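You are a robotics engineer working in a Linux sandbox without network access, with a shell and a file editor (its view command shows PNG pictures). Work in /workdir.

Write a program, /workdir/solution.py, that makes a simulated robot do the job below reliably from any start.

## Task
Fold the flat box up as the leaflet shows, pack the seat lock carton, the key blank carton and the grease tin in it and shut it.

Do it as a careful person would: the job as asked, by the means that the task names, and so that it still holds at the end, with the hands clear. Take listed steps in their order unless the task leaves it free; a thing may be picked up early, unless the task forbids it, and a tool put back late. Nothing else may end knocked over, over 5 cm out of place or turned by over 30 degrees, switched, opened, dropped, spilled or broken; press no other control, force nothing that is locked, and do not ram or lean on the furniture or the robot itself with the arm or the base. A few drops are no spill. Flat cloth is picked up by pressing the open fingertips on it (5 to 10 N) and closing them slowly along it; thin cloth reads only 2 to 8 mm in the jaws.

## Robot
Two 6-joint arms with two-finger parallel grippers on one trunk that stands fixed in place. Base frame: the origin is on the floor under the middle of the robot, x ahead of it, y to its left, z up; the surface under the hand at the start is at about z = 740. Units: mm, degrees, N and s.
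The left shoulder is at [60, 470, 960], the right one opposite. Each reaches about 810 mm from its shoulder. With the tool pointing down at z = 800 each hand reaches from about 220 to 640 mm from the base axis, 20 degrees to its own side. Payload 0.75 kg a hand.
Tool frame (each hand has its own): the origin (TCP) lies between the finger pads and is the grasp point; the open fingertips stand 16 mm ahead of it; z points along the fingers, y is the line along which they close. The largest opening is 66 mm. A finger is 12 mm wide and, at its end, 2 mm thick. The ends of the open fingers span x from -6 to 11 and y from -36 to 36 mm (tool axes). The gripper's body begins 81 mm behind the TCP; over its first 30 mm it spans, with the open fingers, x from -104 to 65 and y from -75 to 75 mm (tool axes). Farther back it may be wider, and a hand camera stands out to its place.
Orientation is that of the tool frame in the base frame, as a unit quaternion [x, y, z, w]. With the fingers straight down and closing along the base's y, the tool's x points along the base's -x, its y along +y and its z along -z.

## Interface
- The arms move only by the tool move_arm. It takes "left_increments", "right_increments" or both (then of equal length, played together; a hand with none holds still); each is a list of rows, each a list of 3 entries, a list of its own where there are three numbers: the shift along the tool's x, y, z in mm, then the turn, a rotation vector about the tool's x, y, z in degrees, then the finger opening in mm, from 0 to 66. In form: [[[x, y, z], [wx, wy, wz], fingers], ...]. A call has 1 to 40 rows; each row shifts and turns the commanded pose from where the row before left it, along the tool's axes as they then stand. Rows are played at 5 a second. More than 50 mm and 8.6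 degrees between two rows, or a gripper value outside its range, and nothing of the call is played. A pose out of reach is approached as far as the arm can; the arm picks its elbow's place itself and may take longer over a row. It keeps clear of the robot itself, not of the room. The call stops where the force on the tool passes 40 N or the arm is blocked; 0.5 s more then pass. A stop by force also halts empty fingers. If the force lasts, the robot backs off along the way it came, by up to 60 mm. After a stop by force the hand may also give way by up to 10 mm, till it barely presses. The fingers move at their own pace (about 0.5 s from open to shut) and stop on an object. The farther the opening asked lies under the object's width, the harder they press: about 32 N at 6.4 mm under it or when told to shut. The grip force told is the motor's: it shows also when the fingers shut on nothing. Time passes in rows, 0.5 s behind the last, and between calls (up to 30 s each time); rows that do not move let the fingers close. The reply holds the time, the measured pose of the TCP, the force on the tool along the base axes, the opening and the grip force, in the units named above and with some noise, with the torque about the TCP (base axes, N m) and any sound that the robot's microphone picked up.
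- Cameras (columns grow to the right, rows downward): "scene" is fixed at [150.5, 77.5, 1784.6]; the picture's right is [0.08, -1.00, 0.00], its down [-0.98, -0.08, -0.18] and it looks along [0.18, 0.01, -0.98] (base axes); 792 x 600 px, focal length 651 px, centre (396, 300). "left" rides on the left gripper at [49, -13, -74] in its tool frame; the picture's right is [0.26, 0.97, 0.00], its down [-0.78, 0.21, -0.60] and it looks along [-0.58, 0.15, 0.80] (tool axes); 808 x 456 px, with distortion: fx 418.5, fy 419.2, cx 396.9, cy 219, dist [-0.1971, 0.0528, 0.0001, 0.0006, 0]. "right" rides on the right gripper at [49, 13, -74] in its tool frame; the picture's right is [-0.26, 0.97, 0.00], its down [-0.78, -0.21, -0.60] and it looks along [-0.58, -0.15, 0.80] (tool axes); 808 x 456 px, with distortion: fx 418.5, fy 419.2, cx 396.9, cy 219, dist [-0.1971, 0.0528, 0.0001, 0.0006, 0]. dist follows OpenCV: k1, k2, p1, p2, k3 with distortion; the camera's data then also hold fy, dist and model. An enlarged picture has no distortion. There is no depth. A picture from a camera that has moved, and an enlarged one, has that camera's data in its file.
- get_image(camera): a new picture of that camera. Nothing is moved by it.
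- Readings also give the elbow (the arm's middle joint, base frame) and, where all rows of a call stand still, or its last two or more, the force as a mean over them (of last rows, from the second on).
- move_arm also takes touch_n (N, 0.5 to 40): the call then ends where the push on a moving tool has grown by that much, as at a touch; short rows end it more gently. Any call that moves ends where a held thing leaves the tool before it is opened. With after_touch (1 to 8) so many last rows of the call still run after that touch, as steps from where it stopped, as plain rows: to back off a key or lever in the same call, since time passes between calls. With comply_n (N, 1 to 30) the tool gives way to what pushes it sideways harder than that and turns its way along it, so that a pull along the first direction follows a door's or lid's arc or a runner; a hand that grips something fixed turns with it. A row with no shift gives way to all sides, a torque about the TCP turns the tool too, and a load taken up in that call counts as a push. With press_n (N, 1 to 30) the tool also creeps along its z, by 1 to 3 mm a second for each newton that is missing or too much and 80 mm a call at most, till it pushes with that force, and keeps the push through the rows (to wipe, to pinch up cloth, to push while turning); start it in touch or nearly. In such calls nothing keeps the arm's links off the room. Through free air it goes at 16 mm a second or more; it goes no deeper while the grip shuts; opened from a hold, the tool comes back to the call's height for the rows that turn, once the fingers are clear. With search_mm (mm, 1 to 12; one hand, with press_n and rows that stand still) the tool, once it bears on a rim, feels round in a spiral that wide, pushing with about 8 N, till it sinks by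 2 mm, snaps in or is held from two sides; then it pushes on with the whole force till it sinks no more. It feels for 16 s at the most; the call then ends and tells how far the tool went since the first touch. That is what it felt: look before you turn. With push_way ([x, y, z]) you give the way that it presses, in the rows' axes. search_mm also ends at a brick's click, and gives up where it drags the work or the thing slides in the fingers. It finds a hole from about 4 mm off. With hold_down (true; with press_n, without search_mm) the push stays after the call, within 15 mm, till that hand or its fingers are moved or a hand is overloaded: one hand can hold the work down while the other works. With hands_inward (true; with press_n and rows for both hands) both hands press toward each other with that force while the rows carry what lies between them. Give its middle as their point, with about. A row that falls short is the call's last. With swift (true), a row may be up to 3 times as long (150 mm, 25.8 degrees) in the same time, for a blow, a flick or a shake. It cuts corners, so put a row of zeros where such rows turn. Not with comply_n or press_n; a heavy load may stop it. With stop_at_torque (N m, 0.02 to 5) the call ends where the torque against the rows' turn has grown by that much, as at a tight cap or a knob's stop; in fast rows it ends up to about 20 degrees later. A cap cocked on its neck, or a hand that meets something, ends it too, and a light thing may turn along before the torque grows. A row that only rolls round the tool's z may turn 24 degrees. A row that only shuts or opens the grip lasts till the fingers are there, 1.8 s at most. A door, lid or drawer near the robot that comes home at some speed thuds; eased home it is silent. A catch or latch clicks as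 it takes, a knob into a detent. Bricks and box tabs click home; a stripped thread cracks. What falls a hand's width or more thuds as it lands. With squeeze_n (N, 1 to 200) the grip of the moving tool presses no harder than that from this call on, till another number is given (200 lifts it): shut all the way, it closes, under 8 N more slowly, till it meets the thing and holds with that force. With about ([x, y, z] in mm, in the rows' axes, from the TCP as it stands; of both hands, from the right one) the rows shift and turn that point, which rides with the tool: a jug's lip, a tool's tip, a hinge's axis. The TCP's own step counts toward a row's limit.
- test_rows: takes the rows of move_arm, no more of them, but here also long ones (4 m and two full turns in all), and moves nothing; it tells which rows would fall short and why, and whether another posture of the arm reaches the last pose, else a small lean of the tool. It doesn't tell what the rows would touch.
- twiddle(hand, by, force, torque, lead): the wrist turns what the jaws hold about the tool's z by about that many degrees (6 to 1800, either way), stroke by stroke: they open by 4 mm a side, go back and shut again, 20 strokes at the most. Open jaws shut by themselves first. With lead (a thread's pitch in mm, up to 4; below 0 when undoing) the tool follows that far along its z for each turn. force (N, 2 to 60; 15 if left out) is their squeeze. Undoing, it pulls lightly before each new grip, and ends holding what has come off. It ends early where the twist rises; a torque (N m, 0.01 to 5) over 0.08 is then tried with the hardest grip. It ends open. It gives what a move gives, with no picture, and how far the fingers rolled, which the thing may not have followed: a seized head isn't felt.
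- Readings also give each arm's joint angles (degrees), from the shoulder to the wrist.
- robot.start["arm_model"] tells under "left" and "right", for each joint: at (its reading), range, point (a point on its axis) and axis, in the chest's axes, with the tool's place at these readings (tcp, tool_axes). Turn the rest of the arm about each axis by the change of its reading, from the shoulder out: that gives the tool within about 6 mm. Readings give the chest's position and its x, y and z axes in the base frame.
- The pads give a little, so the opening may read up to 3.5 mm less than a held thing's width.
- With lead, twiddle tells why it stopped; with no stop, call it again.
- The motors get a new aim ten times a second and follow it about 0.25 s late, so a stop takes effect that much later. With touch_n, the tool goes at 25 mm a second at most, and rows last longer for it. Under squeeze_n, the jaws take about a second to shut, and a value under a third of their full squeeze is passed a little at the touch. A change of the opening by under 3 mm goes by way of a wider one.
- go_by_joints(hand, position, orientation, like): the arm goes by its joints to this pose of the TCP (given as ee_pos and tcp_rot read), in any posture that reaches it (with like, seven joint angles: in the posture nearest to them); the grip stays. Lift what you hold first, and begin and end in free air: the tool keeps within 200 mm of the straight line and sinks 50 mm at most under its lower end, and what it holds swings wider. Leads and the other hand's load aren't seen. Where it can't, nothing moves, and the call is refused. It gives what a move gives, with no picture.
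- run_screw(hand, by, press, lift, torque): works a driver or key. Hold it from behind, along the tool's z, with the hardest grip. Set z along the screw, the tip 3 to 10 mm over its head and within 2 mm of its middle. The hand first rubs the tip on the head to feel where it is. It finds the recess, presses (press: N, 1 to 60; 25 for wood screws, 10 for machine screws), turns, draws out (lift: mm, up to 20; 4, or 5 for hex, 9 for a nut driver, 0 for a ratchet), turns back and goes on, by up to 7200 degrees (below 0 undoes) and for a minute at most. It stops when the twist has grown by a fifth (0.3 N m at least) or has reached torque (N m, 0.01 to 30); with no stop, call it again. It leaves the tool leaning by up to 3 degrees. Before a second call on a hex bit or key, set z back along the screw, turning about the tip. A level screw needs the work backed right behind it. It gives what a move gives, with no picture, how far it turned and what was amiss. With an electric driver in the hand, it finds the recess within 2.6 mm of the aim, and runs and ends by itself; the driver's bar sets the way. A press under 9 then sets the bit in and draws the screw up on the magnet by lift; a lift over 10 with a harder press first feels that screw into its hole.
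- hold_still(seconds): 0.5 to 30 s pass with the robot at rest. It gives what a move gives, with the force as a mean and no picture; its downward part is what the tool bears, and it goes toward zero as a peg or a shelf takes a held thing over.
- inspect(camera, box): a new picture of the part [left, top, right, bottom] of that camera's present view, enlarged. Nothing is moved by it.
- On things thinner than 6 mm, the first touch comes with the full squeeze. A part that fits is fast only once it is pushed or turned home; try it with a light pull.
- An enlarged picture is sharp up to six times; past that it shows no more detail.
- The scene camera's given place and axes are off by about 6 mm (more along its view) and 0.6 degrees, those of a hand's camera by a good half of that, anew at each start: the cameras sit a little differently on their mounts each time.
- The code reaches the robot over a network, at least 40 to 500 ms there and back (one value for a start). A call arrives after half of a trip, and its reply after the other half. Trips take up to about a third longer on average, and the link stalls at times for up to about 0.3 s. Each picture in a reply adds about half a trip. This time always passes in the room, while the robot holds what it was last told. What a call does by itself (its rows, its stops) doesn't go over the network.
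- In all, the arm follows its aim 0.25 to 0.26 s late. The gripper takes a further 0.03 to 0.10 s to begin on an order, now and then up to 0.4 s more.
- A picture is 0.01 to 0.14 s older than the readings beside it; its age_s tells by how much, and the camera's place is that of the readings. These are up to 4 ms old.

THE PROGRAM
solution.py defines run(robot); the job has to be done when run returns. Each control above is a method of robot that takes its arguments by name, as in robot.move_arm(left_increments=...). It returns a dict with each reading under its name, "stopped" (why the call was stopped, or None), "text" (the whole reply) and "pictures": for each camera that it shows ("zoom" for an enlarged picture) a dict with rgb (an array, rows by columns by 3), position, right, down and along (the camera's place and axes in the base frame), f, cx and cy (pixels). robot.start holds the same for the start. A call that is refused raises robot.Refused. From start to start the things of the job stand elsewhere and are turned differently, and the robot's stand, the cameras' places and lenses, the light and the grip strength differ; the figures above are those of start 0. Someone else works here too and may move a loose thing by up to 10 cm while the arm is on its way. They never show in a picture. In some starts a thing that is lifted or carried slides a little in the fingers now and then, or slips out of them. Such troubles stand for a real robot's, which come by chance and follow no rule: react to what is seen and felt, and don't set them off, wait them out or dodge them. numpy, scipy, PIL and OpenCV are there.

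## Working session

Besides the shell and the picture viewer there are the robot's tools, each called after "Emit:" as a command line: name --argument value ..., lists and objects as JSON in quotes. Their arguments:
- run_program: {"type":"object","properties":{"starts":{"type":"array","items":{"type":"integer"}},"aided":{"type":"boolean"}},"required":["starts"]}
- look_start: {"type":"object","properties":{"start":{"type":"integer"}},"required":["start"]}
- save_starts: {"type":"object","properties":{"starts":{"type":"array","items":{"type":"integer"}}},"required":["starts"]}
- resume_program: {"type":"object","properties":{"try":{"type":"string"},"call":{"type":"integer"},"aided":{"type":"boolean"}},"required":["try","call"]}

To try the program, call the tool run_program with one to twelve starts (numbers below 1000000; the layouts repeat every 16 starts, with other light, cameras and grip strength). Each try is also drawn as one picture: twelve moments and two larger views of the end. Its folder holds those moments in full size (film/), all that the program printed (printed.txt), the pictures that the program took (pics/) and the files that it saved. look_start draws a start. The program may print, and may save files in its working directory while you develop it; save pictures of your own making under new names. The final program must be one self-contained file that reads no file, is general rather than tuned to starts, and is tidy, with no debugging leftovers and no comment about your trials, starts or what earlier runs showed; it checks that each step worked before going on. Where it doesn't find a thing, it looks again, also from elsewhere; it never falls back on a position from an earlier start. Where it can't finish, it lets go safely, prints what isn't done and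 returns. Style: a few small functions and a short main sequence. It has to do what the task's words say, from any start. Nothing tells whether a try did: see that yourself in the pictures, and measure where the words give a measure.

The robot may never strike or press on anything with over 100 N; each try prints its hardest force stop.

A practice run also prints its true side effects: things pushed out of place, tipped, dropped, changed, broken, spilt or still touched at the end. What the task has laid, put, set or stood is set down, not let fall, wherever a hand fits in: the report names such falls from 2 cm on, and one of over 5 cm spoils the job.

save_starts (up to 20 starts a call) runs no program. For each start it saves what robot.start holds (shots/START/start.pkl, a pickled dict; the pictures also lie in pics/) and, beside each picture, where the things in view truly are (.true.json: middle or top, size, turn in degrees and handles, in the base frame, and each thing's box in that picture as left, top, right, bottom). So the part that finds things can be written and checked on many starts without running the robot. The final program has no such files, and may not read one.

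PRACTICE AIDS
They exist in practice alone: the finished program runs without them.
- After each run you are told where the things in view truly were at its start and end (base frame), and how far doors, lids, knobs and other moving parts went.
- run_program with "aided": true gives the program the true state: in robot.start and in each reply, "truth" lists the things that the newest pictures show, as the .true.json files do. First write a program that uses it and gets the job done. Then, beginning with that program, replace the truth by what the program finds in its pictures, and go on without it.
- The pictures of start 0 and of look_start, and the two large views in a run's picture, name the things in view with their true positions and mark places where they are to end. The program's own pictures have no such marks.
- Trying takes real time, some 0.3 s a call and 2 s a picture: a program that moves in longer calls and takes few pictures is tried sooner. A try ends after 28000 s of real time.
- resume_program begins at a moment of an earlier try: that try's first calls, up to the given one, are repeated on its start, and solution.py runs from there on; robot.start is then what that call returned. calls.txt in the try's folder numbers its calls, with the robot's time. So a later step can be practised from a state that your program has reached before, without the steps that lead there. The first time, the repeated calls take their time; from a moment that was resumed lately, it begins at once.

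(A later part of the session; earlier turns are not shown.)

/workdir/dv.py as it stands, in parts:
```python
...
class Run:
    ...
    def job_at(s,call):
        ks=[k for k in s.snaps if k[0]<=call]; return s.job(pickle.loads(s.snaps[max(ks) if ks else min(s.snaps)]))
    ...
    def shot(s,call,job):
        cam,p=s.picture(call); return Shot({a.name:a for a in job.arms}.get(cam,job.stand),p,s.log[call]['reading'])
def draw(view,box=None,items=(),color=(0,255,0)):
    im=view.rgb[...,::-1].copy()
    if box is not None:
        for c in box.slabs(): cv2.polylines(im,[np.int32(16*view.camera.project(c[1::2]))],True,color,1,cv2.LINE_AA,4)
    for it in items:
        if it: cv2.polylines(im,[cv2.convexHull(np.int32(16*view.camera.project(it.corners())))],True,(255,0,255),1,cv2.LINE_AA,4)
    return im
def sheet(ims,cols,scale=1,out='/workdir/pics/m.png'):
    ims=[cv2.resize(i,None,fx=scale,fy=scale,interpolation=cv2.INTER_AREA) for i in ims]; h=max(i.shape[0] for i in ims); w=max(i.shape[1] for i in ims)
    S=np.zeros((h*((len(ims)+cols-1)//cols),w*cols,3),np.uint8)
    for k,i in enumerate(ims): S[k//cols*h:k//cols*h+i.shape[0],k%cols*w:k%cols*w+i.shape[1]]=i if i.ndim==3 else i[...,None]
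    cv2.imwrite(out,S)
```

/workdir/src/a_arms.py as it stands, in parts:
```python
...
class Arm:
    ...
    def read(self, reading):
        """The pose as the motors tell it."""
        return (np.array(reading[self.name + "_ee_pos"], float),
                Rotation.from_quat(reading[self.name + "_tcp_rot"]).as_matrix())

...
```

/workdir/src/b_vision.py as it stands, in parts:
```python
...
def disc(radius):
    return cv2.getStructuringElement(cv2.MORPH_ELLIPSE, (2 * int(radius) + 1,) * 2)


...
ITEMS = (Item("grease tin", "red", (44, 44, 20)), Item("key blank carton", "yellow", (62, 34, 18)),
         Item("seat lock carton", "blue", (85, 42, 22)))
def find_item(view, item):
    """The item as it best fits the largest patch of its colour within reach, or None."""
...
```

```bash
cd /workdir; cat runs/058_start0/printed.txt | cut -c1-230 | grep -v '^  bring' | head -170
```

```text
cal 52 (374,86,9.0) err(4.0,0.3,0.5) 
scene [-1.4  0.  -7.2 -0.   0.   0.1]
left [ 0.9  0.1 -0.2 -2.   0.5  3.7  2.5 -0.2 -0.   0.1 -0.1  0.1 -4.7  1.3  0.4  0.1 -0.2  0.1]
right [ 0.5  0.2 -0.1 -1.  -1.5 -1.4 -0.3  0.2 -0.7  0.  -0.2  0.  -3.4  0.6 -0.2 -0.2  0.  -0.1]
== 52 raise_side far side
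  transfer 53 key blank carton [ 492.9 -121.2  739.3] 168 -> [array([ 428., -240.,  740.])]
   seen (array([ 429.2, -241.4,  735.9]), 180)
  look 72  (374,86,9.1) err(4.4,0.1,0.4) 
  slide 72 [378.1  86.3] 10 -> [390.  10.] 0
  look 82  (395,15,2.4) err(4.5,0.1,0.2) 
  look 87 hold (395,15,2.3) err(4.6,0.5,0.3) 
  bite 92 True
  look 103  (393,17,3.9) err(4.6,0.5,0.3) 
== 103 raise_side near side
  look 108 hold (393,17,4.0) err(4.7,0.5,0.3) FS69
  bite 113 True
  look 124  (393,16,4.0) err(4.2,0.7,0.3) 
== 124 turn_ear far back ear
  look 129 hold (393,16,4.0) err(4.5,0.5,0.3) FS69 NS71
  look 140  (393,16,3.9) err(4.4,0.5,0.4) FBE70
== 140 turn_ear near back ear
  look 145 hold (393,17,4.1) err(4.5,0.6,0.4) FS64 FBE70 NS71
  look 156  (393,16,4.1) err(4.7,0.5,0.3) FBE70 NBE72
== 156 turn_ear far front ear
  look 161 hold (394,16,4.2) err(4.5,0.3,0.2) FS64 FBE70 NS65 NBE72
  look 172  (394,15,4.1) err(4.5,0.5,0.3) FBE70 NBE72
== 172 turn_ear near front ear
  look 177 hold (394,15,4.1) err(4.6,0.8,0.3) FS65 FFE70 FBE70 NS65 NBE72
  look 188  (394,15,4.2) err(4.7,0.6,0.2) FBE70 NFE72/74 NBE72
== 188 curl_front top
      192  l e[ 1.1 -1.6 -0. ] F[-2.  2. 20.] w0/23 | (395,15,4.1) FS65 FFE70 FBE70 NS66 NFE72 NBE72
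  look 194 hold (395,15,4.1) err(4.5,0.3,0.3) FS65 FFE70 FBE70 NS66 NFE72/74 NBE72
      198  r e[-0.8  0.9  0.9] F[ -8. -19.   8.] w42/7 l e[ 1.2 -1.4 -0. ] F[-2.  7. 16.] w0/23 | (395,15,4.1) FS65 FFE70 FBE70 NS66 NFE72 NBE72
      200  r e[-21.6  32.4   3.7] F[-0.  0. -7.] w40/0 l e[ 1.1 -1.   0.2] F[-0.  6. 16.] w0/24 | (394,16,4.5) FS65 FFE70 FBE70 NS66 NFE72 NBE72
      202  r e[-0.4 -0.3 -2. ] F[-1.  0.  4.] w40/0 l e[ 1.  -0.9  0.2] F[ 0.  0. 17.] w0/23 | (394,16,4.5) FS65 FFE70 FBE70 NS66 NFE72 NBE72
  bite 202 False
      206  r e[1.4 2.  0.9] F[-10. -21.   8.] w42/7 l e[ 1.1 -0.8  0.1] F[-3.  8. 18.] w0/23 | (394,16,4.5) FS65 FFE70 FBE70 NS66 NFE72 NBE72
      208  r e[0.8 7.9 6.4] F[ -1. -12.   1.] w41/5 l e[ 1.2 -0.7  0.2] F[-2.  8. 17.] w0/24 | (394,16,4.5) top17 inner36 FS65 FFE70 FBE70 NS66 NFE72 NBE72
      210  r e[ 1.1 -1.4 -1. ] F[2. 2. 4.] w40/0 l e[ 1.1 -0.8  0.2] F[-1. -0. 18.] w0/23 | (394,16,4.5) top2 inner16 FS65 FFE70 FBE70 NS66 NFE72 NBE72
  bite 210 True
      214  r e[ 0.8 -0.3 -1.2] F[-1. -6. -9.] w20/2 l e[1.4 0.1 0.2] F[ 3. -1. 15.] w0/23 | (394,16,4.7) top17 inner40 FS65 FFE70 FBE70 NS66 NFE72 NBE72
      216  r e[ 1.1 -1.  -1.7] F[-6. -8.  5.] w20/2 l e[1.4 0.1 0.2] F[ 4. -2. 16.] w0/24 | (394,17,4.8) top77 inner41 FS65 FFE70 FBE70 NS66 NFE72 NBE72
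      218  r e[ 0.1  0.5 -0.1] F[ 8.  5. -8.] w20/0 l e[ 1.4 -0.   0.2] F[-1.  2. 19.] w0/24 | (394,16,4.7) top37 inner20 FS65 FFE70 FBE70 NS66 NFE72 NBE72
      220  l e[ 1.9 -0.6  0.5] F[-5.  7.  1.] w0/23 | (394,16,4.7) top37 inner20 FS65 FFE70 FBE70 NS66 NFE72 NBE72
  look 225  (394,16,4.6) err(4.4,0.5,0.4) top37/53 inner20/0 FBE70 NFE72/75 NBE72
== 225 raise_front front
  look 230 hold (394,16,4.7) err(4.4,0.8,0.3) top37/53 FS65 FFE70 FBE70 NS66 NFE72/75 NBE71/74
  look 242  (396,17,5.9) err(4.3,0.7,0.2) front44 top29/46 inner18/0 FBE70 NFE72/76 NBE71
== 242 lock_front front
  look 248  (396,17,5.9) err(4.2,0.7,0.2) front44 top29/46 inner18/0 FBE70 NFE72/76 NBE71/74
  slide 248 [400.2  17.8] 6 -> [390.  10.] 0
      254  r e[ 1.1 -1.9  0.8] F[12. 10.  4.] w0/22 l e[-0.9 -3.   0.2] F[-10.   6.  11.] w0/24 | (390,9,1.0) front34 top29 inner17 FFE70 NS66 NFE71 NBE71
      256  r e[-0.7  2.1 -0.1] F[ 0. -0. -7.] w0/22 l e[ 0.2 -2.6  0.9] F[ 0. -2. -6.] w0/24 | (390,9,0.9) front33 top29 inner17 FS65 FFE70 NS66 NFE71 NBE71
  look 260  (390,9,0.9) err(4.5,0.2,0.4) front33 top29/45 inner17/0 FBE70 NFE71/76 NBE71/74
      264  l e[2.8 0.7 0.5] F[-5.  4.  9.] w66/0 | (390,9,0.9) front33 top29 inner17 FS65 FFE70 FBE70 NS70 NFE71 NBE70
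      266  l e[-0.2 -0.6 -0.5] F[-6.  4. 11.] w66/0 | (390,8,0.5) front33 top29 inner17 FS64 FFE70 FBE70 NS88 NFE82 NBE68
      268  l e[ 0.1 -1.1  1.4] F[-9.  6. 16.] w65/0 | (391,7,0.7) front33 top29 inner17 FS66 FFE70 FBE69 NS87 NFE81 NBE67
      270  l e[5.7 3.  1.1] F[ 2.  1. 11.] w46/0 | (392,5,1.0) front32 top29 inner17 FS83 FFE74 FBE64 NS83 NFE74 NBE68
      272  l e[5.7 2.4 2.8] F[-6.  9. 18.] w28/0 | (393,1,1.5) tilt3 front26 top29 inner17 back3 FS89 FFE82 FBE67 NS86 NFE77 NBE70
  look 274 hold (393,1,1.5) tilt3 err(5.0,0.8,0.3) front26/35 top29/34 inner17/0 back3/0 FS89 FFE82/74 FBE67 NS86/97 NFE77/89 NBE70/74
      278  r e[ 1.  -1.7 -0.9] F[-7. -8.  5.] w48/0 l e[ 6.1 -0.2  3.7] F[-4.  6. 14.] w28/0 | (394,-0,1.3) front34 top78 inner35 FS89 FFE85 FBE66 NS87 NFE81 NBE70
      280  r e[ 2.  -5.5  5.9] F[-14. -17.  19.] w49/4 l e[5.6 0.2 2.2] F[-3.  6. 13.] w28/0 | (394,-0,1.3) front40 top91 inner30 FS91 FFE88 FBE66 NS90 NFE91 NBE69
      282  r e[ 6.8 -6.2 15.2] F[-15. -20.  26.] w39/7 | (397,3,2.2) front41 top94 inner26 FS91 FFE89 FBE68 NS90 NFE92 NBE70
  NOTE 283 stopped in row 3 (right hand): the force on the tool passed its limit at 40 N (the readings are from after the stop); the commanded pose is now the measured one
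Folding the front: stopped in row 3 (right hand): the force on the tool passed its limit at 40 N (the readings are from after the stop); the commanded pose is now the measured one
  look 291  (400,5,2.9) err(4.4,0.5,0.1) front44 top51/48 inner20/23 FBE66 NFE72/89 NBE63/74
  look 297  (400,5,2.9) err(4.5,0.4,0.1) front44 top51/49 inner20/23 FBE66 NFE72/89 NBE63/74
  slide 297 [404.2   5.1] 3 -> [390.  10.] 0
      303  r e[ 1.1 -1.8  0.8] F[10.  7.  4.] w0/25 l e[-3.   0.6  0.6] F[ 9. -7.  5.] w0/25 | (390,9,1.5) front44 top51 inner20 FFE70 NS71 NFE71 NBE63
      305  r e[2.6 0.9 0.7] F[ 1.  2. -6.] w0/26 l e[-0.5 -0.9  0.5] F[-1.  1. -7.] w0/25 | (390,9,1.3) front44 top51 inner20 FS70 FFE70 NS71 NFE71 NBE63
  look 309  (390,9,1.2) err(4.4,0.7,0.5) front44 top51 inner20 FBE66 NFE71/89 NBE63/74
      313  l e[ 0.  -0.9 -0.4] F[-4.  4.  8.] w66/0 | (389,9,1.4) front44 top51 inner20 FS70 FFE70 FBE66 NS72 NFE71 NBE63
      315  l e[-1.1  0.1 -2.3] F[-6.  4.  7.] w66/0 | (389,9,1.4) front42 top51 inner20 FS70 FFE70 FBE66 NS92 NFE88 NBE60
      317  l e[-0.5 -1.  -0.1] F[-5.  6. 11.] w66/0 | (390,8,1.5) front42 top51 inner20 FS70 FFE70 FBE66 NS91 NFE88 NBE60
      319  l e[ 1.   1.6 -1.8] F[ 2.  1. 10.] w47/0 | (398,1,5.9) tilt4 front39 top51 inner20 back4 FS90 FFE87 FBE64 NS84 NFE79 NBE55
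      321  l e[2.9 1.7 0.8] F[-4.  7. 14.] w30/0 | (400,-3,6.1) tilt4 front38 top51 inner20 back4 FS91 FFE87 FBE64 NS88 NFE84 NBE56
  look 325 hold (400,-3,6.3) tilt4 err(5.5,0.8,0.6) front38 top51/48 inner20/23 back4/0 FS91 FFE87 FBE64 NS88 NFE84/88 NBE56/74
      329  r e[ 0.3 -0.8 -1.9] F[-8. -8.  2.] w47/0 l e[3.4 0.8 0.8] F[-3.  7. 12.] w29/0 | (401,-4,6.3) tilt3 front79 top69 inner23 back3 FS91 FFE89 FBE64 NS89 NFE89 NBE56
      331  r e[ 1.3 -2.5 -3.6] F[-9. -9.  2.] w47/0 l e[3.3 0.4 0.9] F[-4.  4. 12.] w30/0 | (401,-4,6.3) front86 top80 inner29 FS92 FFE90 FBE63 NS91 NFE89 NBE54
      333  r e[ 3.4 -3.5 -0.6] F[ -9. -11.   5.] w37/0 | (401,-4,6.3) front88 top95 inner35 FS92 FFE90 FBE63 NS91 NFE90 NBE54
      335  r e[ 2.  -2.8 -4.1] F[6. 7. 4.] w28/3 | (401,-4,6.4) front90 top98 inner58 FS92 FFE90 FBE63 NS91 NFE90 NBE54
      337  r e[-1.6 -2.3  0.6] F[-12. -14.  25.] w28/10 | (401,-5,6.3) front90 top97 inner59 FS92 FFE90 FBE62 NS92 NFE90 NBE53
      339  r e[-0.9 -1.4  0.9] F[ 8. 10.  0.] w21/13 | (401,-4,6.6) front90 top79 inner86 FS92 FFE90 FBE63 NS92 NFE90 NBE53
  NOTE 340 stopped in row 2 (right hand): the held thing left the tool; the commanded pose is now the measured one
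      341  r e[0. 0. 0.] F[ 3.  4. -0.] w10/4 | (403,-4,7.3) front90 top74 inner106 FS92 FFE90 FBE64 NS91 NFE90 NBE53
      343  r e[ 2.  -2.4  1.1] F[ 2. -1.  4.] w9/20 | (403,-4,7.1) front90 top74 inner107 FS92 FFE90 FBE64 NS91 NFE90 NBE53
      345  r e[ 2.  -2.1  0.6] F[12. 10.  1.] w11/0 | (403,-4,7.2) front90 top78 inner100 FS91 FFE90 FBE64 NS90 NFE90 NBE55
      347  r e[ 2.6 -4.1  0.5] F[-10. -14.  12.] w16/0 | (403,-4,7.1) front90 top79 inner100 FS91 FFE90 FBE64 NS90 NFE90 NBE55
      351  l e[ 5.4 -0.2  3. ] F[-2.  2. -4.] w30/0 | (405,-2,7.7) front90 top79 inner100 FS90 FFE90 FBE65 NS90 NFE90 NBE56
  look 357  (405,-2,7.8) err(4.7,0.6,0.1) front90 top79/88 inner100/92 FBE65 NFE90 NBE56/74
== 357 turn_ear far back ear
  look 363  (405,-2,7.8) err(4.5,0.5,0.0) front90 top79/90 inner100/90 FBE65/70 NFE90 NBE56/74
  drag 363 [409.2  -1.8] 8 -> [390.  10.] 0
  NOTE 366 heard: click, click
  look 373  (385,11,0.3) err(4.6,0.3,0.3) front90 top80/90 inner99/90 FBE65/71 NFE90 NBE56/74
  look 378 hold (385,11,0.3) err(4.8,0.7,0.3) front90 top83/90 inner96/90 FS90 FFE90 FBE65/71 NS89 NFE90 NBE56/74
  look 389  (385,11,0.2) err(4.9,0.5,0.3) front89 top83/90 inner96/90 FBE89 NFE90 NBE56/74
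== 389 turn_ear near back ear
  look 394 hold (385,11,0.2) err(5.0,0.5,0.4) front90 top83/90 inner96/90 FS89 FFE90 FBE89 NS89 NFE90 NBE56/74
  look 405  (386,12,0.0) err(4.7,0.2,0.5) front89 top84/90 inner96/90 FBE89 NFE90 NBE89
== 405 crease_wing far wing
  transfer 407 key blank carton [ 431.9 -242.2  739.8] 0 -> [array([ 428., -260.,  740.])]
   seen (array([ 428.5, -260.2,  737.3]), 180)
  transfer 422 seat lock carton [ 333.8 -274.1  739.3] 263 -> [array([ 340., -264.,  740.])]
   seen (array([ 340.4, -264.3,  737.2]), 180)
  look 441  (386,12,0.0) err(4.6,0.3,0.4) front89 top84/90 inner96/90 FBE89 NFE90 NBE89
  drag 441 [390.6  12.2] 0 -> [ 390. -115.] 0
  look 451  (385,-116,-0.4) err(5.6,0.2,0.2) front89 top84/90 inner96/90 FS89 FFE90 NS89 NFE90 NBE89
  look 456 hold (385,-116,-0.4) err(5.7,0.3,0.3) top84/90 inner96/90 FS89 FBE89 NS92 NBE97/87
  bite 461 True
  look 472  (383,-115,1.0) err(5.6,0.4,0.6) front89 top84/90 inner96/90 FS89 FFE90 FW88 NS92 NBE89
== 472 crease_wing near wing
  look 477 hold (383,-115,1.1) err(5.7,0.4,0.4) inner96/90 FS89 FFE90 FBE110/91 FW88 NS92 NBE89
  bite 482 True
  look 493  (383,-118,1.0) err(5.5,0.4,0.4) front89 top84/90 inner96/90 FS89 FBE90 FW88 NS92 NBE89 NW91
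== 493 crease_flap flap
  look 498 hold (383,-118,1.1) err(5.6,0.5,0.4) top84/90 inner96/90 FS89 FBE89 FW88 NS92 NBE89 NW91
  bite 503 True
  look 514  (381,-122,0.3) err(5.6,0.3,0.3) front89 top84/90 inner96/90 flap50 FS89 FBE89/92 FW88 NS92 NBE89 NW91
== 514 raise_back back
  look 519 hold (382,-122,0.3) err(5.5,0.6,0.4) front89 top84/90 inner96/90 FS89 FFE90 FBE89/93 FW88 NS92 NBE89
  look 533  (379,-120,1.1) err(5.5,0.4,0.3) front89 top84/90 inner96/90 flap48 FS89 FFE90 FW88 NS91 NBE89 NW91/88
== 533 pack grease tin
  look 539  (379,-120,1.1) err(5.4,0.4,0.3) front89 top84/90 inner96/90 flap48 FS89 FFE90 FW88 NS91 NBE89 NW91/88
  drag 539 [ 384.1 -119.4] 1 -> [390. -30.] 0
  look 549  (386,-29,0.4) err(5.1,0.1,0.2) front89 top84/90 inner96/90 back19 flap48 FFE90 FW88 NS91 NBE89 NW91/88
  look 555  (386,-29,0.4) err(5.1,0.1,0.2) front89 top84/90 inner96/90 back19 flap48 FFE90 FW88 NS91 NBE89 NW91/88
  transfer 555 grease tin [360.1 450.5 739.9] 50 -> [array([426.9, -43.6, 742.8]), array([354.9, -44.4, 742.8])]
Packing the grease tin: the grease tin is gone
  look 565  (386,-29,0.4) err(5.1,0.2,0.2) front89 top84/90 inner96/90 back19 flap48 FBE89/94 FW88 NS91 NBE89 NW91/88
  transfer 565 grease tin [360.2 450.5 739.9] 140 -> [array([426.9, -43.6, 742.8]), array([354.9, -44.3, 742.8])]
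Packing the grease tin: the grease tin is gone
  look 575  (386,-29,0.4) err(5.1,0.2,0.2) front89 top84/90 inner96/90 back19 flap48 FBE89/95 FW88 NS91 NBE89 NW91/87
  transfer 575 grease tin [360.2 450.5 739.9] 49 -> [array([426.8, -43.6, 742.8]), array([354.8, -44.3, 742.8])]
Packing the grease tin: the grease tin is gone
  look 585  (386,-29,0.4) err(5.1,0.2,0.2) front89 top84/90 inner96/90 back19 flap48 FBE89/95 FW88 NS91 NBE89 NW91/87
  transfer 585 grease tin [360.1 450.5 739.9] 161 -> [array([426.8, -43.5, 742.8]), array([354.8, -44.3, 742.8])]
Packing the grease tin: the grease tin is gone
  look 595  (386,-29,0.4) err(5.1,0.2,0.2) front89 top84/90 inner96/90 back19 flap48 FBE89/95 FW88 NS91 NBE89 NW91/87
  transfer 595 grease tin [360.2 450.5 739.9] 101 -> [array([426.8, -43.6, 742.8]), array([354.8, -44.3, 742.8])]
Packing the grease tin: the grease tin is gone
Not done (the grease tin is not in the box): the grease tin is not packed, the key blank carton is not packed, the seat lock carton is not packed, the lid is not shut
BRIEF 599 cpu55 917.5 slide FS=-1/69 NS=-1/72 FBE=70/71 NBE=72/72 FFE=-1/71 NFE=72/74 slip top=37/53 front=44/43 slide SETBACK@283 slide front=90/90x2 drag FBE=89/89 NBE=89/87 drag FW=88/88 NW=91/91 flap=50/49 back=-1/19 drag SETB
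```

```bash
cd /workdir; cat > t7.py <<'E'
exec(open('dv.py').read())
R=Run('058_start0')
cs=[c for c in R.calls if 555<c<566]; print(cs,[list(R.log[c]['pictures']) for c in cs])
j=R.job_at(555)
ims=[]
for c in cs[:1]:
    v=R.shot(c,j); ims+= [v.rgb[...,::-1].copy(), np.uint8(v.goods['red'])*255, np.uint8(v.robot)*255]
    print(find_item(v,ITEMS[0]))
R=Run('058_start4')
os.system("grep -n -A40 '== .* pack' runs/058_start4/printed.txt | cut -c1-200| grep -v bring | head -60")
sheet(ims,2,0.7)
E
python3 t7.py; grep -n -A30 '== .* pack' runs/058_start5/printed.txt | cut -c1-250| grep -v bring | head -40
```

```text
127:== 511 pack grease tin
129-  look 517  (388,114,0.6) err(2.7,-1.8,-0.1) front89 top88 inner91 flap49/40 FS89 FFE90 FW90 NS91 NBE89 NW91/108
130-  drag 517 [390.4 112.1] 0 -> [390.  30.] 0
131-  look 527  (386,31,-0.2) err(2.9,-2.2,-0.1) front89 top88 inner91 back19 flap49 FFE90 FW90 NS91 NBE89 NW91/109
132-  look 533  (386,31,-0.2) err(2.9,-2.3,-0.1) front89 top88 inner91 back19 flap49 FFE90 FW90 NS91 NBE89 NW91/110
133-  transfer 533 grease tin [566.1 253.5 739.8] 67 -> [array([424.6,  43.5, 742.8]), array([352.6,  43.9, 742.8])]
134-   seen (array([422.5,  42. , 739.5]), 54)
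135:== 546 pack key blank carton
137-  look 552  (386,31,-0.2) err(2.9,-2.2,-0.1) front89 top88 inner91 back19 flap49/52 FFE90 FW90 NS91 NBE89 NW91/110
138-  transfer 552 key blank carton [ 298.8 -505.9  738.9] 89 -> [array([352.6,  43.9, 742.8])]
139-   seen None
141-  look 571  (386,30,-0.4) err(2.8,-1.7,0.2) front89 top88 inner91 back19 flap49/52 FBE90/95 FW90 NS91 NBE89 NW91/111
142-  transfer 571 key blank carton [357.7  52.5 739.1] -1 -> [array([352.5,  43.6, 742.8])]
143-Packing the key blank carton: the key blank carton is gone
145-  look 584  (386,30,-0.4) err(2.8,-1.8,0.2) front89 top88 inner91 back19 flap49/52 FFE90 FW90 NS91 NBE89 NW91/112
146-  transfer 584 key blank carton [357.8  52.6 739.4] -1 -> [array([352.5,  43.5, 742.8])]
147-Packing the key blank carton: the key blank carton is gone
149-  look 597  (386,30,-0.4) err(2.8,-1.7,0.2) front89 top88 inner91 back19 flap49/52 FFE90 FW90 NS91 NBE89 NW91/112
150-  transfer 597 key blank carton [357.7  52.5 739.1] -1 -> [array([352.5,  43.6, 742.8])]
151-Packing the key blank carton: the key blank carton is gone
153-  look 610  (386,30,-0.4) err(2.8,-1.7,0.1) front89 top88 inner91 back19 flap49 FFE90 FW90 NS91 NBE89 NW91/112
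154-  transfer 610 key blank carton [357.7  52.5 739.1] -1 -> [array([352.5,  43.6, 742.8])]
155-Packing the key blank carton: the key blank carton is gone
156-Not done (the key blank carton is not in the box): the key blank carton is not packed, the seat lock carton is not packed, the lid is not shut
157-BRIEF 617 cpu54 1094.2 slide slide FS=-1/69 NS=-1/73 FBE=74/74x2 NBE=72/74 FFE=-1/69 NFE=72/76 top=45/55 front=46/48 front=90/90 FBE=90/92 NBE=90/88 drag FW=91/91 NW=91/91 SETBACK@426 SETBACK@442 
[558, 561, 563, 564, 565] [['left'], ['scene'], ['zoom'], ['left'], ['right']]
None
118:== 527 pack grease tin
120-  look 533  (394,-120,0.3) err(-3.6,0.3,0.5) front90 top81/90 inner98/90 flap48 FS89 FFE90 FW90 NS91 NBE89 NW91/104
121-  drag 533 [ 390.8 -119.4] 1 -> [390. -30.] 0
122-  look 543  (396,-32,-0.2) err(-4.4,0.8,0.4) front90 top81/90 inner98/90 back18 flap48 FFE90 FW90 NS91 NBE89 NW91/105
123-  look 549  (396,-32,-0.2) err(-4.4,0.9,0.4) front90 top81/90 inner98/90 back18 flap48 FFE90 FW90 NS91 NBE89 NW91/106
124-  transfer 549 grease tin [661.9 400.8 739.9] 10 -> [array([427.8, -45.8, 742.8]), array([355.8, -46.1, 742.8])]
125-Packing the grease tin: out of the left arm's reach
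127-  NOTE 551 stopped in row 4 (left hand): the force on the tool passed its limit at 40 N (the readings are from after the stop); the commanded pose is now the measured one
128-Packing the grease tin: stopped in row 4 (left hand): the force on the tool passed its limit at 40 N (the readings are from after the stop); the commanded pose is now the measured one
130-  look 560  (396,-32,-0.2) err(-4.4,0.9,0.5) front90 top81/90 inner98/90 back18 flap48 FFE90 FW90 NS91 NBE89 NW91/106
131-  transfer 560 grease tin [661.9 400.7 739.9] 97 -> [array([427.8, -45.8, 742.8]), array([355.8, -46.1, 742.8])]
132-Packing the grease tin: out of the left arm's reach
134-  NOTE 562 stopped in row 4 (left hand): the force on the tool passed its limit at 40 N (the readings are from after the stop); the commanded pose is now the measured one
135-Packing the grease tin: stopped in row 4 (left hand): the force on the tool passed its limit at 40 N (the readings are from after the stop); the commanded pose is now the measured one
137-  look 571  (396,-32,-0.2) err(-4.4,0.9,0.5) front90 top81/90 inner98/90 back18 flap48 FFE90 FW90 NS91 NBE89 NW91/106
138-  transfer 571 grease tin [661.9 400.8 739.9] 10 -> [array([427.8, -45.7, 742.8]), array([355.8, -46.1, 742.8])]
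139-Packing the grease tin: out of the left arm's reach
140-Not done (the grease tin is not in the box): the grease tin is not packed, the key blank carton is not packed, the seat lock carton is not packed, the lid is not shut
141-BRIEF 572 cpu74 932.9 slide FS=-1/69 NS=-1/73 FBE=70/72 NBE=71/73 FFE=-1/69 NFE=71/72 top=44/52 front=47/46 front=90/89 FBE=89/90 drag NBE=89/89 drag drag FW=90/91x2 NW=91/100 flap=51/51 back=-1/18 drag SETBACK@550 SETBACK@551 SETBACK@561 SETBACK
```

View /workdir/pics/m.png

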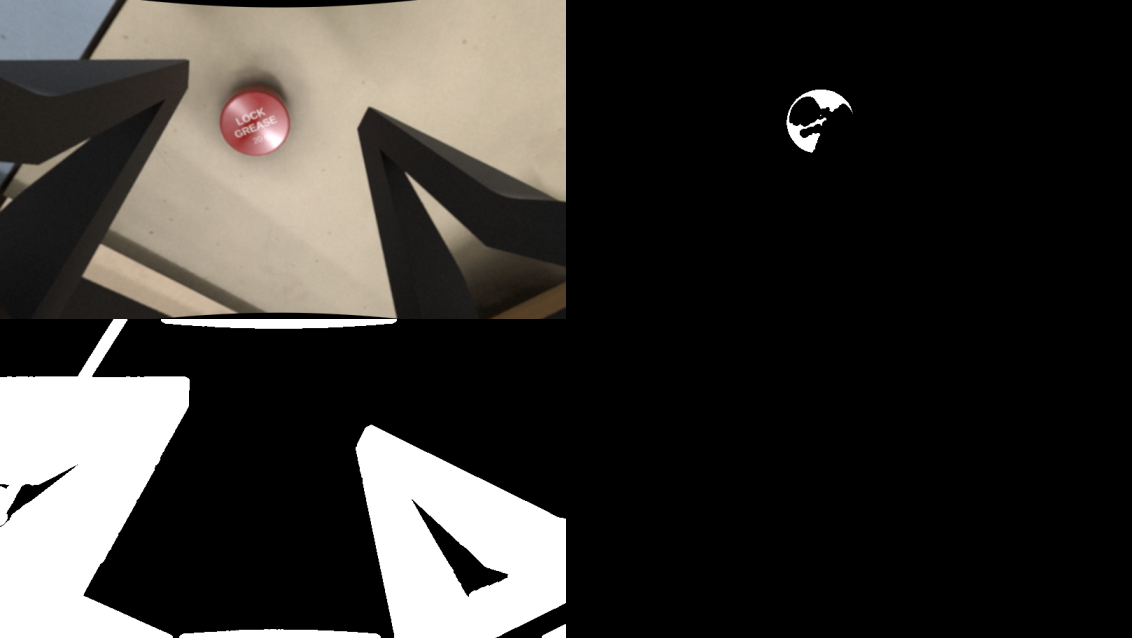

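```bash
cd /workdir; cat > t7.py <<'E'
exec(open('dv.py').read())
R=Run('058_start0')
j=R.job_at(555); v=R.shot(558,j)
ims=[]
def tile(v,it):
    m=v.goods[it.colour]; ys,xs=np.nonzero(cv2.morphologyEx(np.uint8(m),cv2.MORPH_OPEN,disc(2))); x,y=int(np.median(xs)),int(np.median(ys)); s=np.s_[max(0,y-100):y+100,max(0,x-130):x+130]
    meas={'red':v.red-v.green,'yellow':v.green-v.blue,'blue':-v.tan}[it.colour]
    return [draw(v,None,[find_item(v,it)])[s].copy(),cv2.applyColorMap(np.uint8(np.clip(meas[s],0,1)*255),cv2.COLORMAP_JET),np.uint8(m[s])*255,np.uint8(v.robot[s])*255]
ims+=tile(v,ITEMS[0])
R=Run('058_start4'); j=R.job_at(552)
cs=[c for c in R.calls if 533<c<580 and list(R.log[c]['pictures'])[0] in('left','right')]; print([(c,list(R.log[c]['pictures'])) for c in cs])
for c,k in ((545,0),(555,1),(565,1)):
    c=min(cs,key=lambda x:abs(x-c)); print(c); ims+=tile(R.shot(c,j),ITEMS[k])
sheet(ims,4,1)
E
python3 t7.py
```

```text
[(536, ['left']), (546, ['left']), (551, ['left']), (552, ['right']), (555, ['right']), (565, ['right']), (570, ['left']), (571, ['right']), (574, ['left']), (577, ['left'])]
546
555
565
```

View /workdir/pics/m.png

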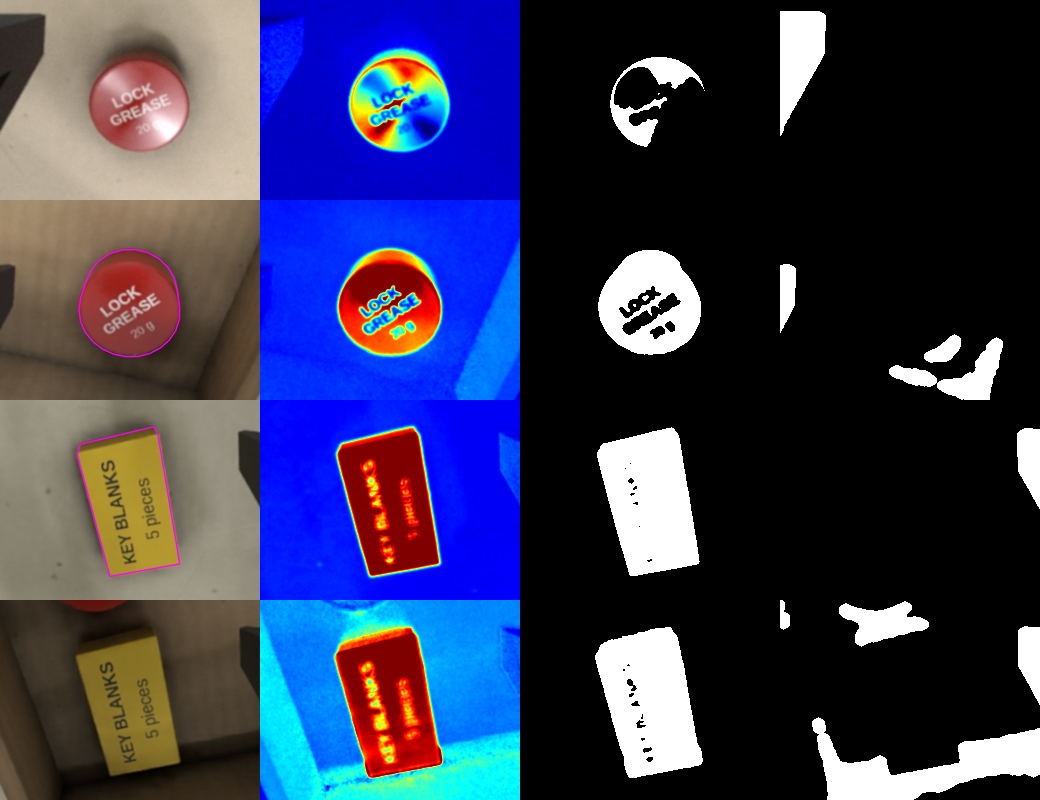

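```bash
cd /workdir; cat runs/058_start3/printed.txt | cut -c1-200 | grep -v '^  bring' | sed -n '/curl_front/,$p' | sed 's/\[ */[/g; s/  */ /g' | head -100
```

```text
== 278 curl_front top
 282 l e[-0.2 -0.6 0.7] F[0. -0. 22.] w0/26 | (397,13,2.4) FS64 FFE71 FBE71 NS67 NFE71 NBE73
 look 284 hold (397,13,2.4) err(1.4,-2.8,0.0) FS64 FFE71 FBE71 NS67 NFE71 NBE73
 288 r e[0.5 0.9 0.9] F[-6. -17. 9.] w42/6 l e[-0.3 -0.2 0.7] F[-2. 8. 19.] w0/26 | (397,13,2.5) FS64 FFE71 FBE71 NS67 NFE71 NBE73
 290 r e[-18.4 30.5 4.2] F[1. 1. -6.] w40/0 l e[-0.4 -0.4 0.8] F[0. 5. 17.] w0/26 | (397,13,2.4) FS64 FFE71 FBE71 NS67 NFE71 NBE73
 292 r e[1.6 -0.7 0.6] F[0. -0. 4.] w40/0 l e[-0.5 -0.4 1. ] F[2. -4. 16.] w0/26 | (397,13,2.5) FS64 FFE71 FBE71 NS67 NFE71 NBE73
 bite 292 False
 296 r e[-0. 1.7 0.8] F[-9. -22. 9.] w42/8 l e[-0.1 0. 0.7] F[-3. 9. 18.] w0/25 | (397,14,2.5) FS64 FFE71 FBE71 NS67 NFE71 NBE73
 298 r e[-21.8 31.8 5.1] F[1. 1. -7.] w40/0 l e[-0.2 0. 0.8] F[-3. 8. 17.] w0/25 | (396,14,2.7) FS64 FFE71 FBE71 NS67 NFE71 NBE73
 300 r e[0.9 0.2 -1.5] F[1. 1. 4.] w40/0 l e[-0.1 0. 0.8] F[-3. 0. 18.] w0/26 | (396,14,2.8) FS64 FFE71 FBE71 NS67 NFE71 NBE73
 bite 300 False
 304 r e[14.2 -17.1 1.6] F[-5. -16. -1.] w21/4 l e[6. 5.2 0.7] F[3. 2. 20.] w0/26 | (397,19,6.5) top15 inner18 FS64 FFE71 FBE71 NS67 NFE71 NBE73
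 306 r e[8.8 2.9 8.7] F[-0. -3. 9.] w19/0 l e[6.1 5.2 0.8] F[2. 2. 19.] w0/26 | (397,19,6.6) top8 inner106 FS64 FFE71 FBE71 NS67 NFE71 NBE73
 308 r e[0.7 -2.4 -2.1] F[8. 4. -8.] w20/0 l e[6. 5.2 0.9] F[-2. 5. 21.] w0/26 | (397,19,6.5) top2 inner52 FS64 FFE71 FBE71 NS67 NFE71 NBE73
 310 l e[-0.7 -0.5 1.4] F[-2. 2. 0.] w0/26 | (397,18,6.6) top2 inner52 FS64 FFE71 FBE71 NS67 NFE71 NBE73
 look 315 (397,18,6.5) err(1.1,-2.7,0.0) top2/50 inner52/0 FBE71 NFE71 NBE73
== 315 raise_front front
 look 321 (397,18,6.5) err(1.1,-2.6,0.0) top2/50 inner52/0 FBE71 NFE71 NBE73
 slide 321 [398.1 15. ] 7 -> [390. 10.] 0
 look 331 (395,12,3.0) err(1.3,-2.7,0.1) top2/50 inner52/0 FBE71 NFE71 NBE73
 look 336 hold (395,12,3.0) err(1.3,-2.7,0.0) top2/50 FS64 FFE70 FBE71 NS67 NFE71 NBE73
 look 348 (395,13,3.3) err(1.7,-3.0,0.0) front45/38 top1/51 inner45/0 FBE71 NFE71 NBE73/75
== 348 lock_front front
 352 l e[1.6 1.3 0.9] F[-3. 2. 10.] w66/0 | (395,13,3.1) front45 inner45 FS64 FFE71 FBE71 NS71 NFE71 NBE72
 354 l e[-1.1 0.6 -0.3] F[-6. 5. 10.] w66/0 | (395,13,3.1) front42 inner45 FS63 FFE71 FBE72 NS91 NFE87 NBE69
 356 l e[-2.5 -0.7 2.2] F[-8. 7. 18.] w65/0 | (395,12,3.2) front42 inner45 FS64 FFE71 FBE73 NS89 NFE86 NBE70
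 358 l e[2.5 2.6 1.9] F[1. 3. 17.] w45/0 | (395,12,3.1) front39 inner45 FS81 FFE76 FBE70 NS86 NFE81 NBE73
 360 l e[2.3 1.7 2.8] F[-8. 8. 17.] w28/0 | (396,10,2.8) front37 inner45 FS90 FFE86 FBE73 NS90 NFE85 NBE76
 look 362 hold (396,10,2.8) err(1.6,-2.5,-0.1) front37/32 top1/47 inner45/0 FS90 FFE86/81 FBE73/76 NS90/93 NFE85/81 NBE76
 366 r e[2. -1.1 -2.8] F[-8. -8. 3.] w48/0 l e[3. 0.4 3.2] F[-2. 6. 15.] w28/0 | (396,9,2.3) front88 top6 inner75 FS90 FFE90 FBE73 NS90 NFE90 NBE77
 368 r e[2.2 -1.2 -2.5] F[-7. -9. 4.] w48/0 l e[3. 0.2 3.1] F[-7. 8. 17.] w28/0 | (396,9,2.3) front90 top10 inner98 FS90 FFE90 FBE73 NS90 NFE90 NBE77
 370 r e[3. -2.9 -1.2] F[-8. -9. 4.] w37/0 | (396,9,2.4) front89 top11 inner120 FS90 FFE90 FBE73 NS90 NFE90 NBE77
 372 r e[-1.7 -5.2 -13.6] F[-7. -10. 5.] w27/11 | (395,6,1.4) front90 top8 inner138 FS91 FFE90 FBE70 NS91 NFE90 NBE75
 NOTE 373 stopped in row 3 (right hand): the held thing left the tool; the commanded pose is now the measured one
 374 r e[0. 0. 0.] F[-1. -2. 3.] w36/14 | (395,6,1.4) front81 top5 inner98 FS91 FFE89 FBE70 NS91 NFE89 NBE75
 376 r e[0.7 -1. 2.1] F[8. 9. 5.] w36/33 | (395,6,1.3) front83 top2 inner98 FS91 FFE89 FBE70 NS90 NFE89 NBE75
 378 r e[0.7 -1.2 2.3] F[7. 8. 4.] w36/33 | (395,6,1.3) front81 top4 inner99 FS91 FFE89 FBE70 NS90 NFE89 NBE75
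 380 r e[0.4 -1.4 2.2] F[8. 9. 3.] w36/33 | (396,6,1.3) front78 top4 inner101 FS90 FFE89 FBE70 NS90 NFE89 NBE75
 382 r e[0.6 -1.6 1.5] F[8. 9. 4.] w36/33 | (396,6,1.3) front77 top4 inner102 FS90 FFE89 FBE70 NS90 NFE89 NBE75
 384 r e[0.8 -3. 1. ] F[-10. -13. 14.] w36/33 | (396,6,1.3) front78 top4 inner102 FS90 FFE89 FBE70 NS90 NFE89 NBE75
 388 l e[5.5 -0.5 4.8] F[1. -0. -5.] w30/0 | (396,-1,1.8) tilt26 front55 top4 inner98 back19 lid7 FS86 FFE85 FBE73 NS84 NFE84 NBE76
 look 394 (394,2,3.8) err(-0.7,2.5,-1.2) front48/31 top3/65 inner77/19 back4/0 FBE71/80 NFE72/81 NBE72/75
 398 l e[1. -1.9 2.6] F[-4. 5. 6.] w66/0 | (394,2,3.6) front47 top3 inner77 back4 FS70 FFE71 FBE71 NS72 NFE72 NBE73
 400 l e[-0.6 -3.3 1.9] F[-6. 3. 7.] w66/0 | (394,2,3.6) front46 top3 inner77 back4 FS70 FFE71 FBE71 NS85 NFE82 NBE73
 402 l e[0.7 -1.7 1.7] F[-5. 3. 8.] w66/0 | (394,2,3.7) front46 top3 inner77 back4 FS70 FFE71 FBE70 NS86 NFE83 NBE72
 404 l e[6.2 2.9 2.8] F[3. 1. 10.] w46/0 | (394,2,3.8) tilt3 front44 top3 inner77 back4 FS81 FFE78 FBE70 NS80 NFE76 NBE75
 406 l e[-0.2 -1.9 0.3] F[-6. 5. 12.] w30/0 | (398,-7,5.9) front43 top3 inner77 back2 FS92 FFE88 FBE68 NS72 NFE71 NBE68
 look 408 hold (398,-7,5.8) err(2.4,-2.3,0.3) front43/36 top3/52 inner77/33 FS92 FFE88/77 FBE68/71 NS72 NFE71 NBE68/75
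Folding the front: a side has not come upright
 look 413 (399,-7,5.9) err(2.0,-2.0,-0.2) front43/34 top3/54 inner77/31 back2 FBE68 NFE71 NBE67/76
 look 419 (399,-7,5.9) err(2.1,-1.7,-0.2) front43/32 top3/59 inner77/25 back2 FFE71 NFE71 NBE67/76
 slide 419 [401.1 -9.1] 6 -> [390. 10.] 0
 425 r e[4.8 -1. -0.1] F[-4. -11. 11.] w0/22 l e[-3.3 -2.4 0.8] F[4. -7. 3.] w0/23 | (394,10,2.2) front43 top3 inner77 FS70 FFE70 NS72 NFE71 NBE67
 427 r e[2.5 3. 5.7] F[8. 8. -6.] w0/23 l e[-2.7 -2.8 1.3] F[1. -0. -6.] w0/22 | (394,10,2.2) front43 top3 inner77 back2 FS70 FFE70 NS72 NFE71 NBE67
 look 431 (394,10,2.2) err(1.7,-1.3,-0.0) front43/34 top3/52 inner77/32 back2 FBE68 NFE71 NBE67/76
 435 l e[-4.3 -5.1 0.1] F[-5. 4. 7.] w66/0 | (394,10,2.1) front43 top3 inner77 back2 FS70 FFE70 FBE68 NS73 NFE71 NBE68
 437 l e[-6.6 -6. -0.5] F[-6. 5. 11.] w66/0 | (394,10,2.1) front43 top3 inner77 FS69 FFE70 FBE69 NS92 NFE88 NBE67
 439 l e[-6.1 -7.1 1.9] F[-5. 5. 13.] w66/0 | (395,9,2.2) front43 top3 inner77 FS69 FFE70 FBE69 NS92 NFE88 NBE67
 441 l e[-1.1 0. 0.6] F[3. 2. 12.] w45/0 | (397,8,2.3) tilt2 front42 top3 inner77 back2 FS88 FFE84 FBE63 NS92 NFE88 NBE68
 443 l e[-1.6 -5.9 6.2] F[-4. 6. 18.] w30/2 | (401,4,2.8) front42 top3 inner77 FS70 FFE71 FBE65 NS92 NFE88 NBE73
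 look 445 hold (401,4,2.8) err(1.8,-1.8,-0.1) front42/33 top3/53 inner77/35 FS70 FFE71 FBE65 NS92/100 NFE88/75 NBE73/76
Folding the front: a side has not come upright
 look 450 (401,4,2.9) err(-1.1,-1.0,-1.3) front42/30 top3/54 inner77/29 back4/0 FBE65/69 NFE71/75 NBE64/76
 look 456 (401,4,2.9) err(-1.0,-1.0,-1.3) front42/30 top3/54 inner77/29 back4/0 FBE65/69 NFE71/75 NBE64/76
 slide 456 [400.3 3. ] 2 -> [390. 10.] 0
 462 r e[-3.2 1.4 0.5] F[10. 6. 2.] w0/23 l e[-5.8 -5. 1. ] F[7. -7. 6.] w0/22 | (393,9,1.6) front42 top3 inner77 FFE70 NS72 NFE71 NBE64
 464 r e[0.2 3.8 1.6] F[-0. 1. -7.] w0/23 l e[-2.3 -4.1 -1.2] F[-1. -2. -7.] w0/23 | (393,9,1.4) front42 top3 inner77 back2 FS70 FFE70 NS72 NFE71 NBE64
 look 468 (393,9,1.4) err(0.8,-0.5,-0.4) front42/29 top3/59 inner77/24 back2 FBE65/69 NFE71/75 NBE64/76
 472 l e[-6.5 -4.8 -0.5] F[-5. 4. 7.] w66/0 | (393,9,1.4) front42 top3 inner77 back2 FS70 FFE70 FBE65 NS73 NFE71 NBE65
 474 l e[-8.8 -5.8 -0.6] F[-7. 4. 9.] w66/0 | (393,9,1.1) front42 top3 inner77 FS68 FFE70 FBE66 NS92 NFE88 NBE64
 476 l e[-7.3 -6.1 1.4] F[-7. 6. 12.] w66/0 | (395,6,1.0) tilt3 front42 top3 inner77 back3 FS69 FFE70 FBE65 NS91 NFE88 NBE63
 478 l e[-1. 0.9 -0.4] F[2. 2. 10.] w45/0 | (397,6,1.3) tilt5 front41 top3 inner77 back5 FS85 FFE81 FBE58 NS90 NFE87 NBE64
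 480 l e[-0.8 -3.6 6.1] F[-4. 7. 18.] w30/1 | (401,4,1.3) front41 top3 inner77 FS70 FFE71 FBE58 NS92 NFE88 NBE70
 look 482 hold (401,4,1.3) err(1.7,-1.7,0.1) front41/31 top3/56 inner77/32 FS70 FFE71 FBE58 NS92/105 NFE88/75 NBE70/76
Folding the front: a side has not come upright
 look 487 (401,4,1.2) err(-1.2,-1.0,-0.9) front41/29 top3/58 inner77/25 back4/0 FBE58/62 NFE71/75 NBE64/76
Not done (the front does not stay folded): the box is not folded, the grease tin is not packed, the key blank carton is not packed, the seat lock carton is not packed, the lid is not shut
BRIEF 487 cpu48 733.2 slide slide FS=-1/70 slide SETBACK@148 slide slide slip NS=-1/72x2 FBE=71/72 NBE=73/71 FFE=-1/71 NFE=71/70 slip slip top=2/50 slide front=45/38 SETBACK@408 slide SETBACK@445 slid
```

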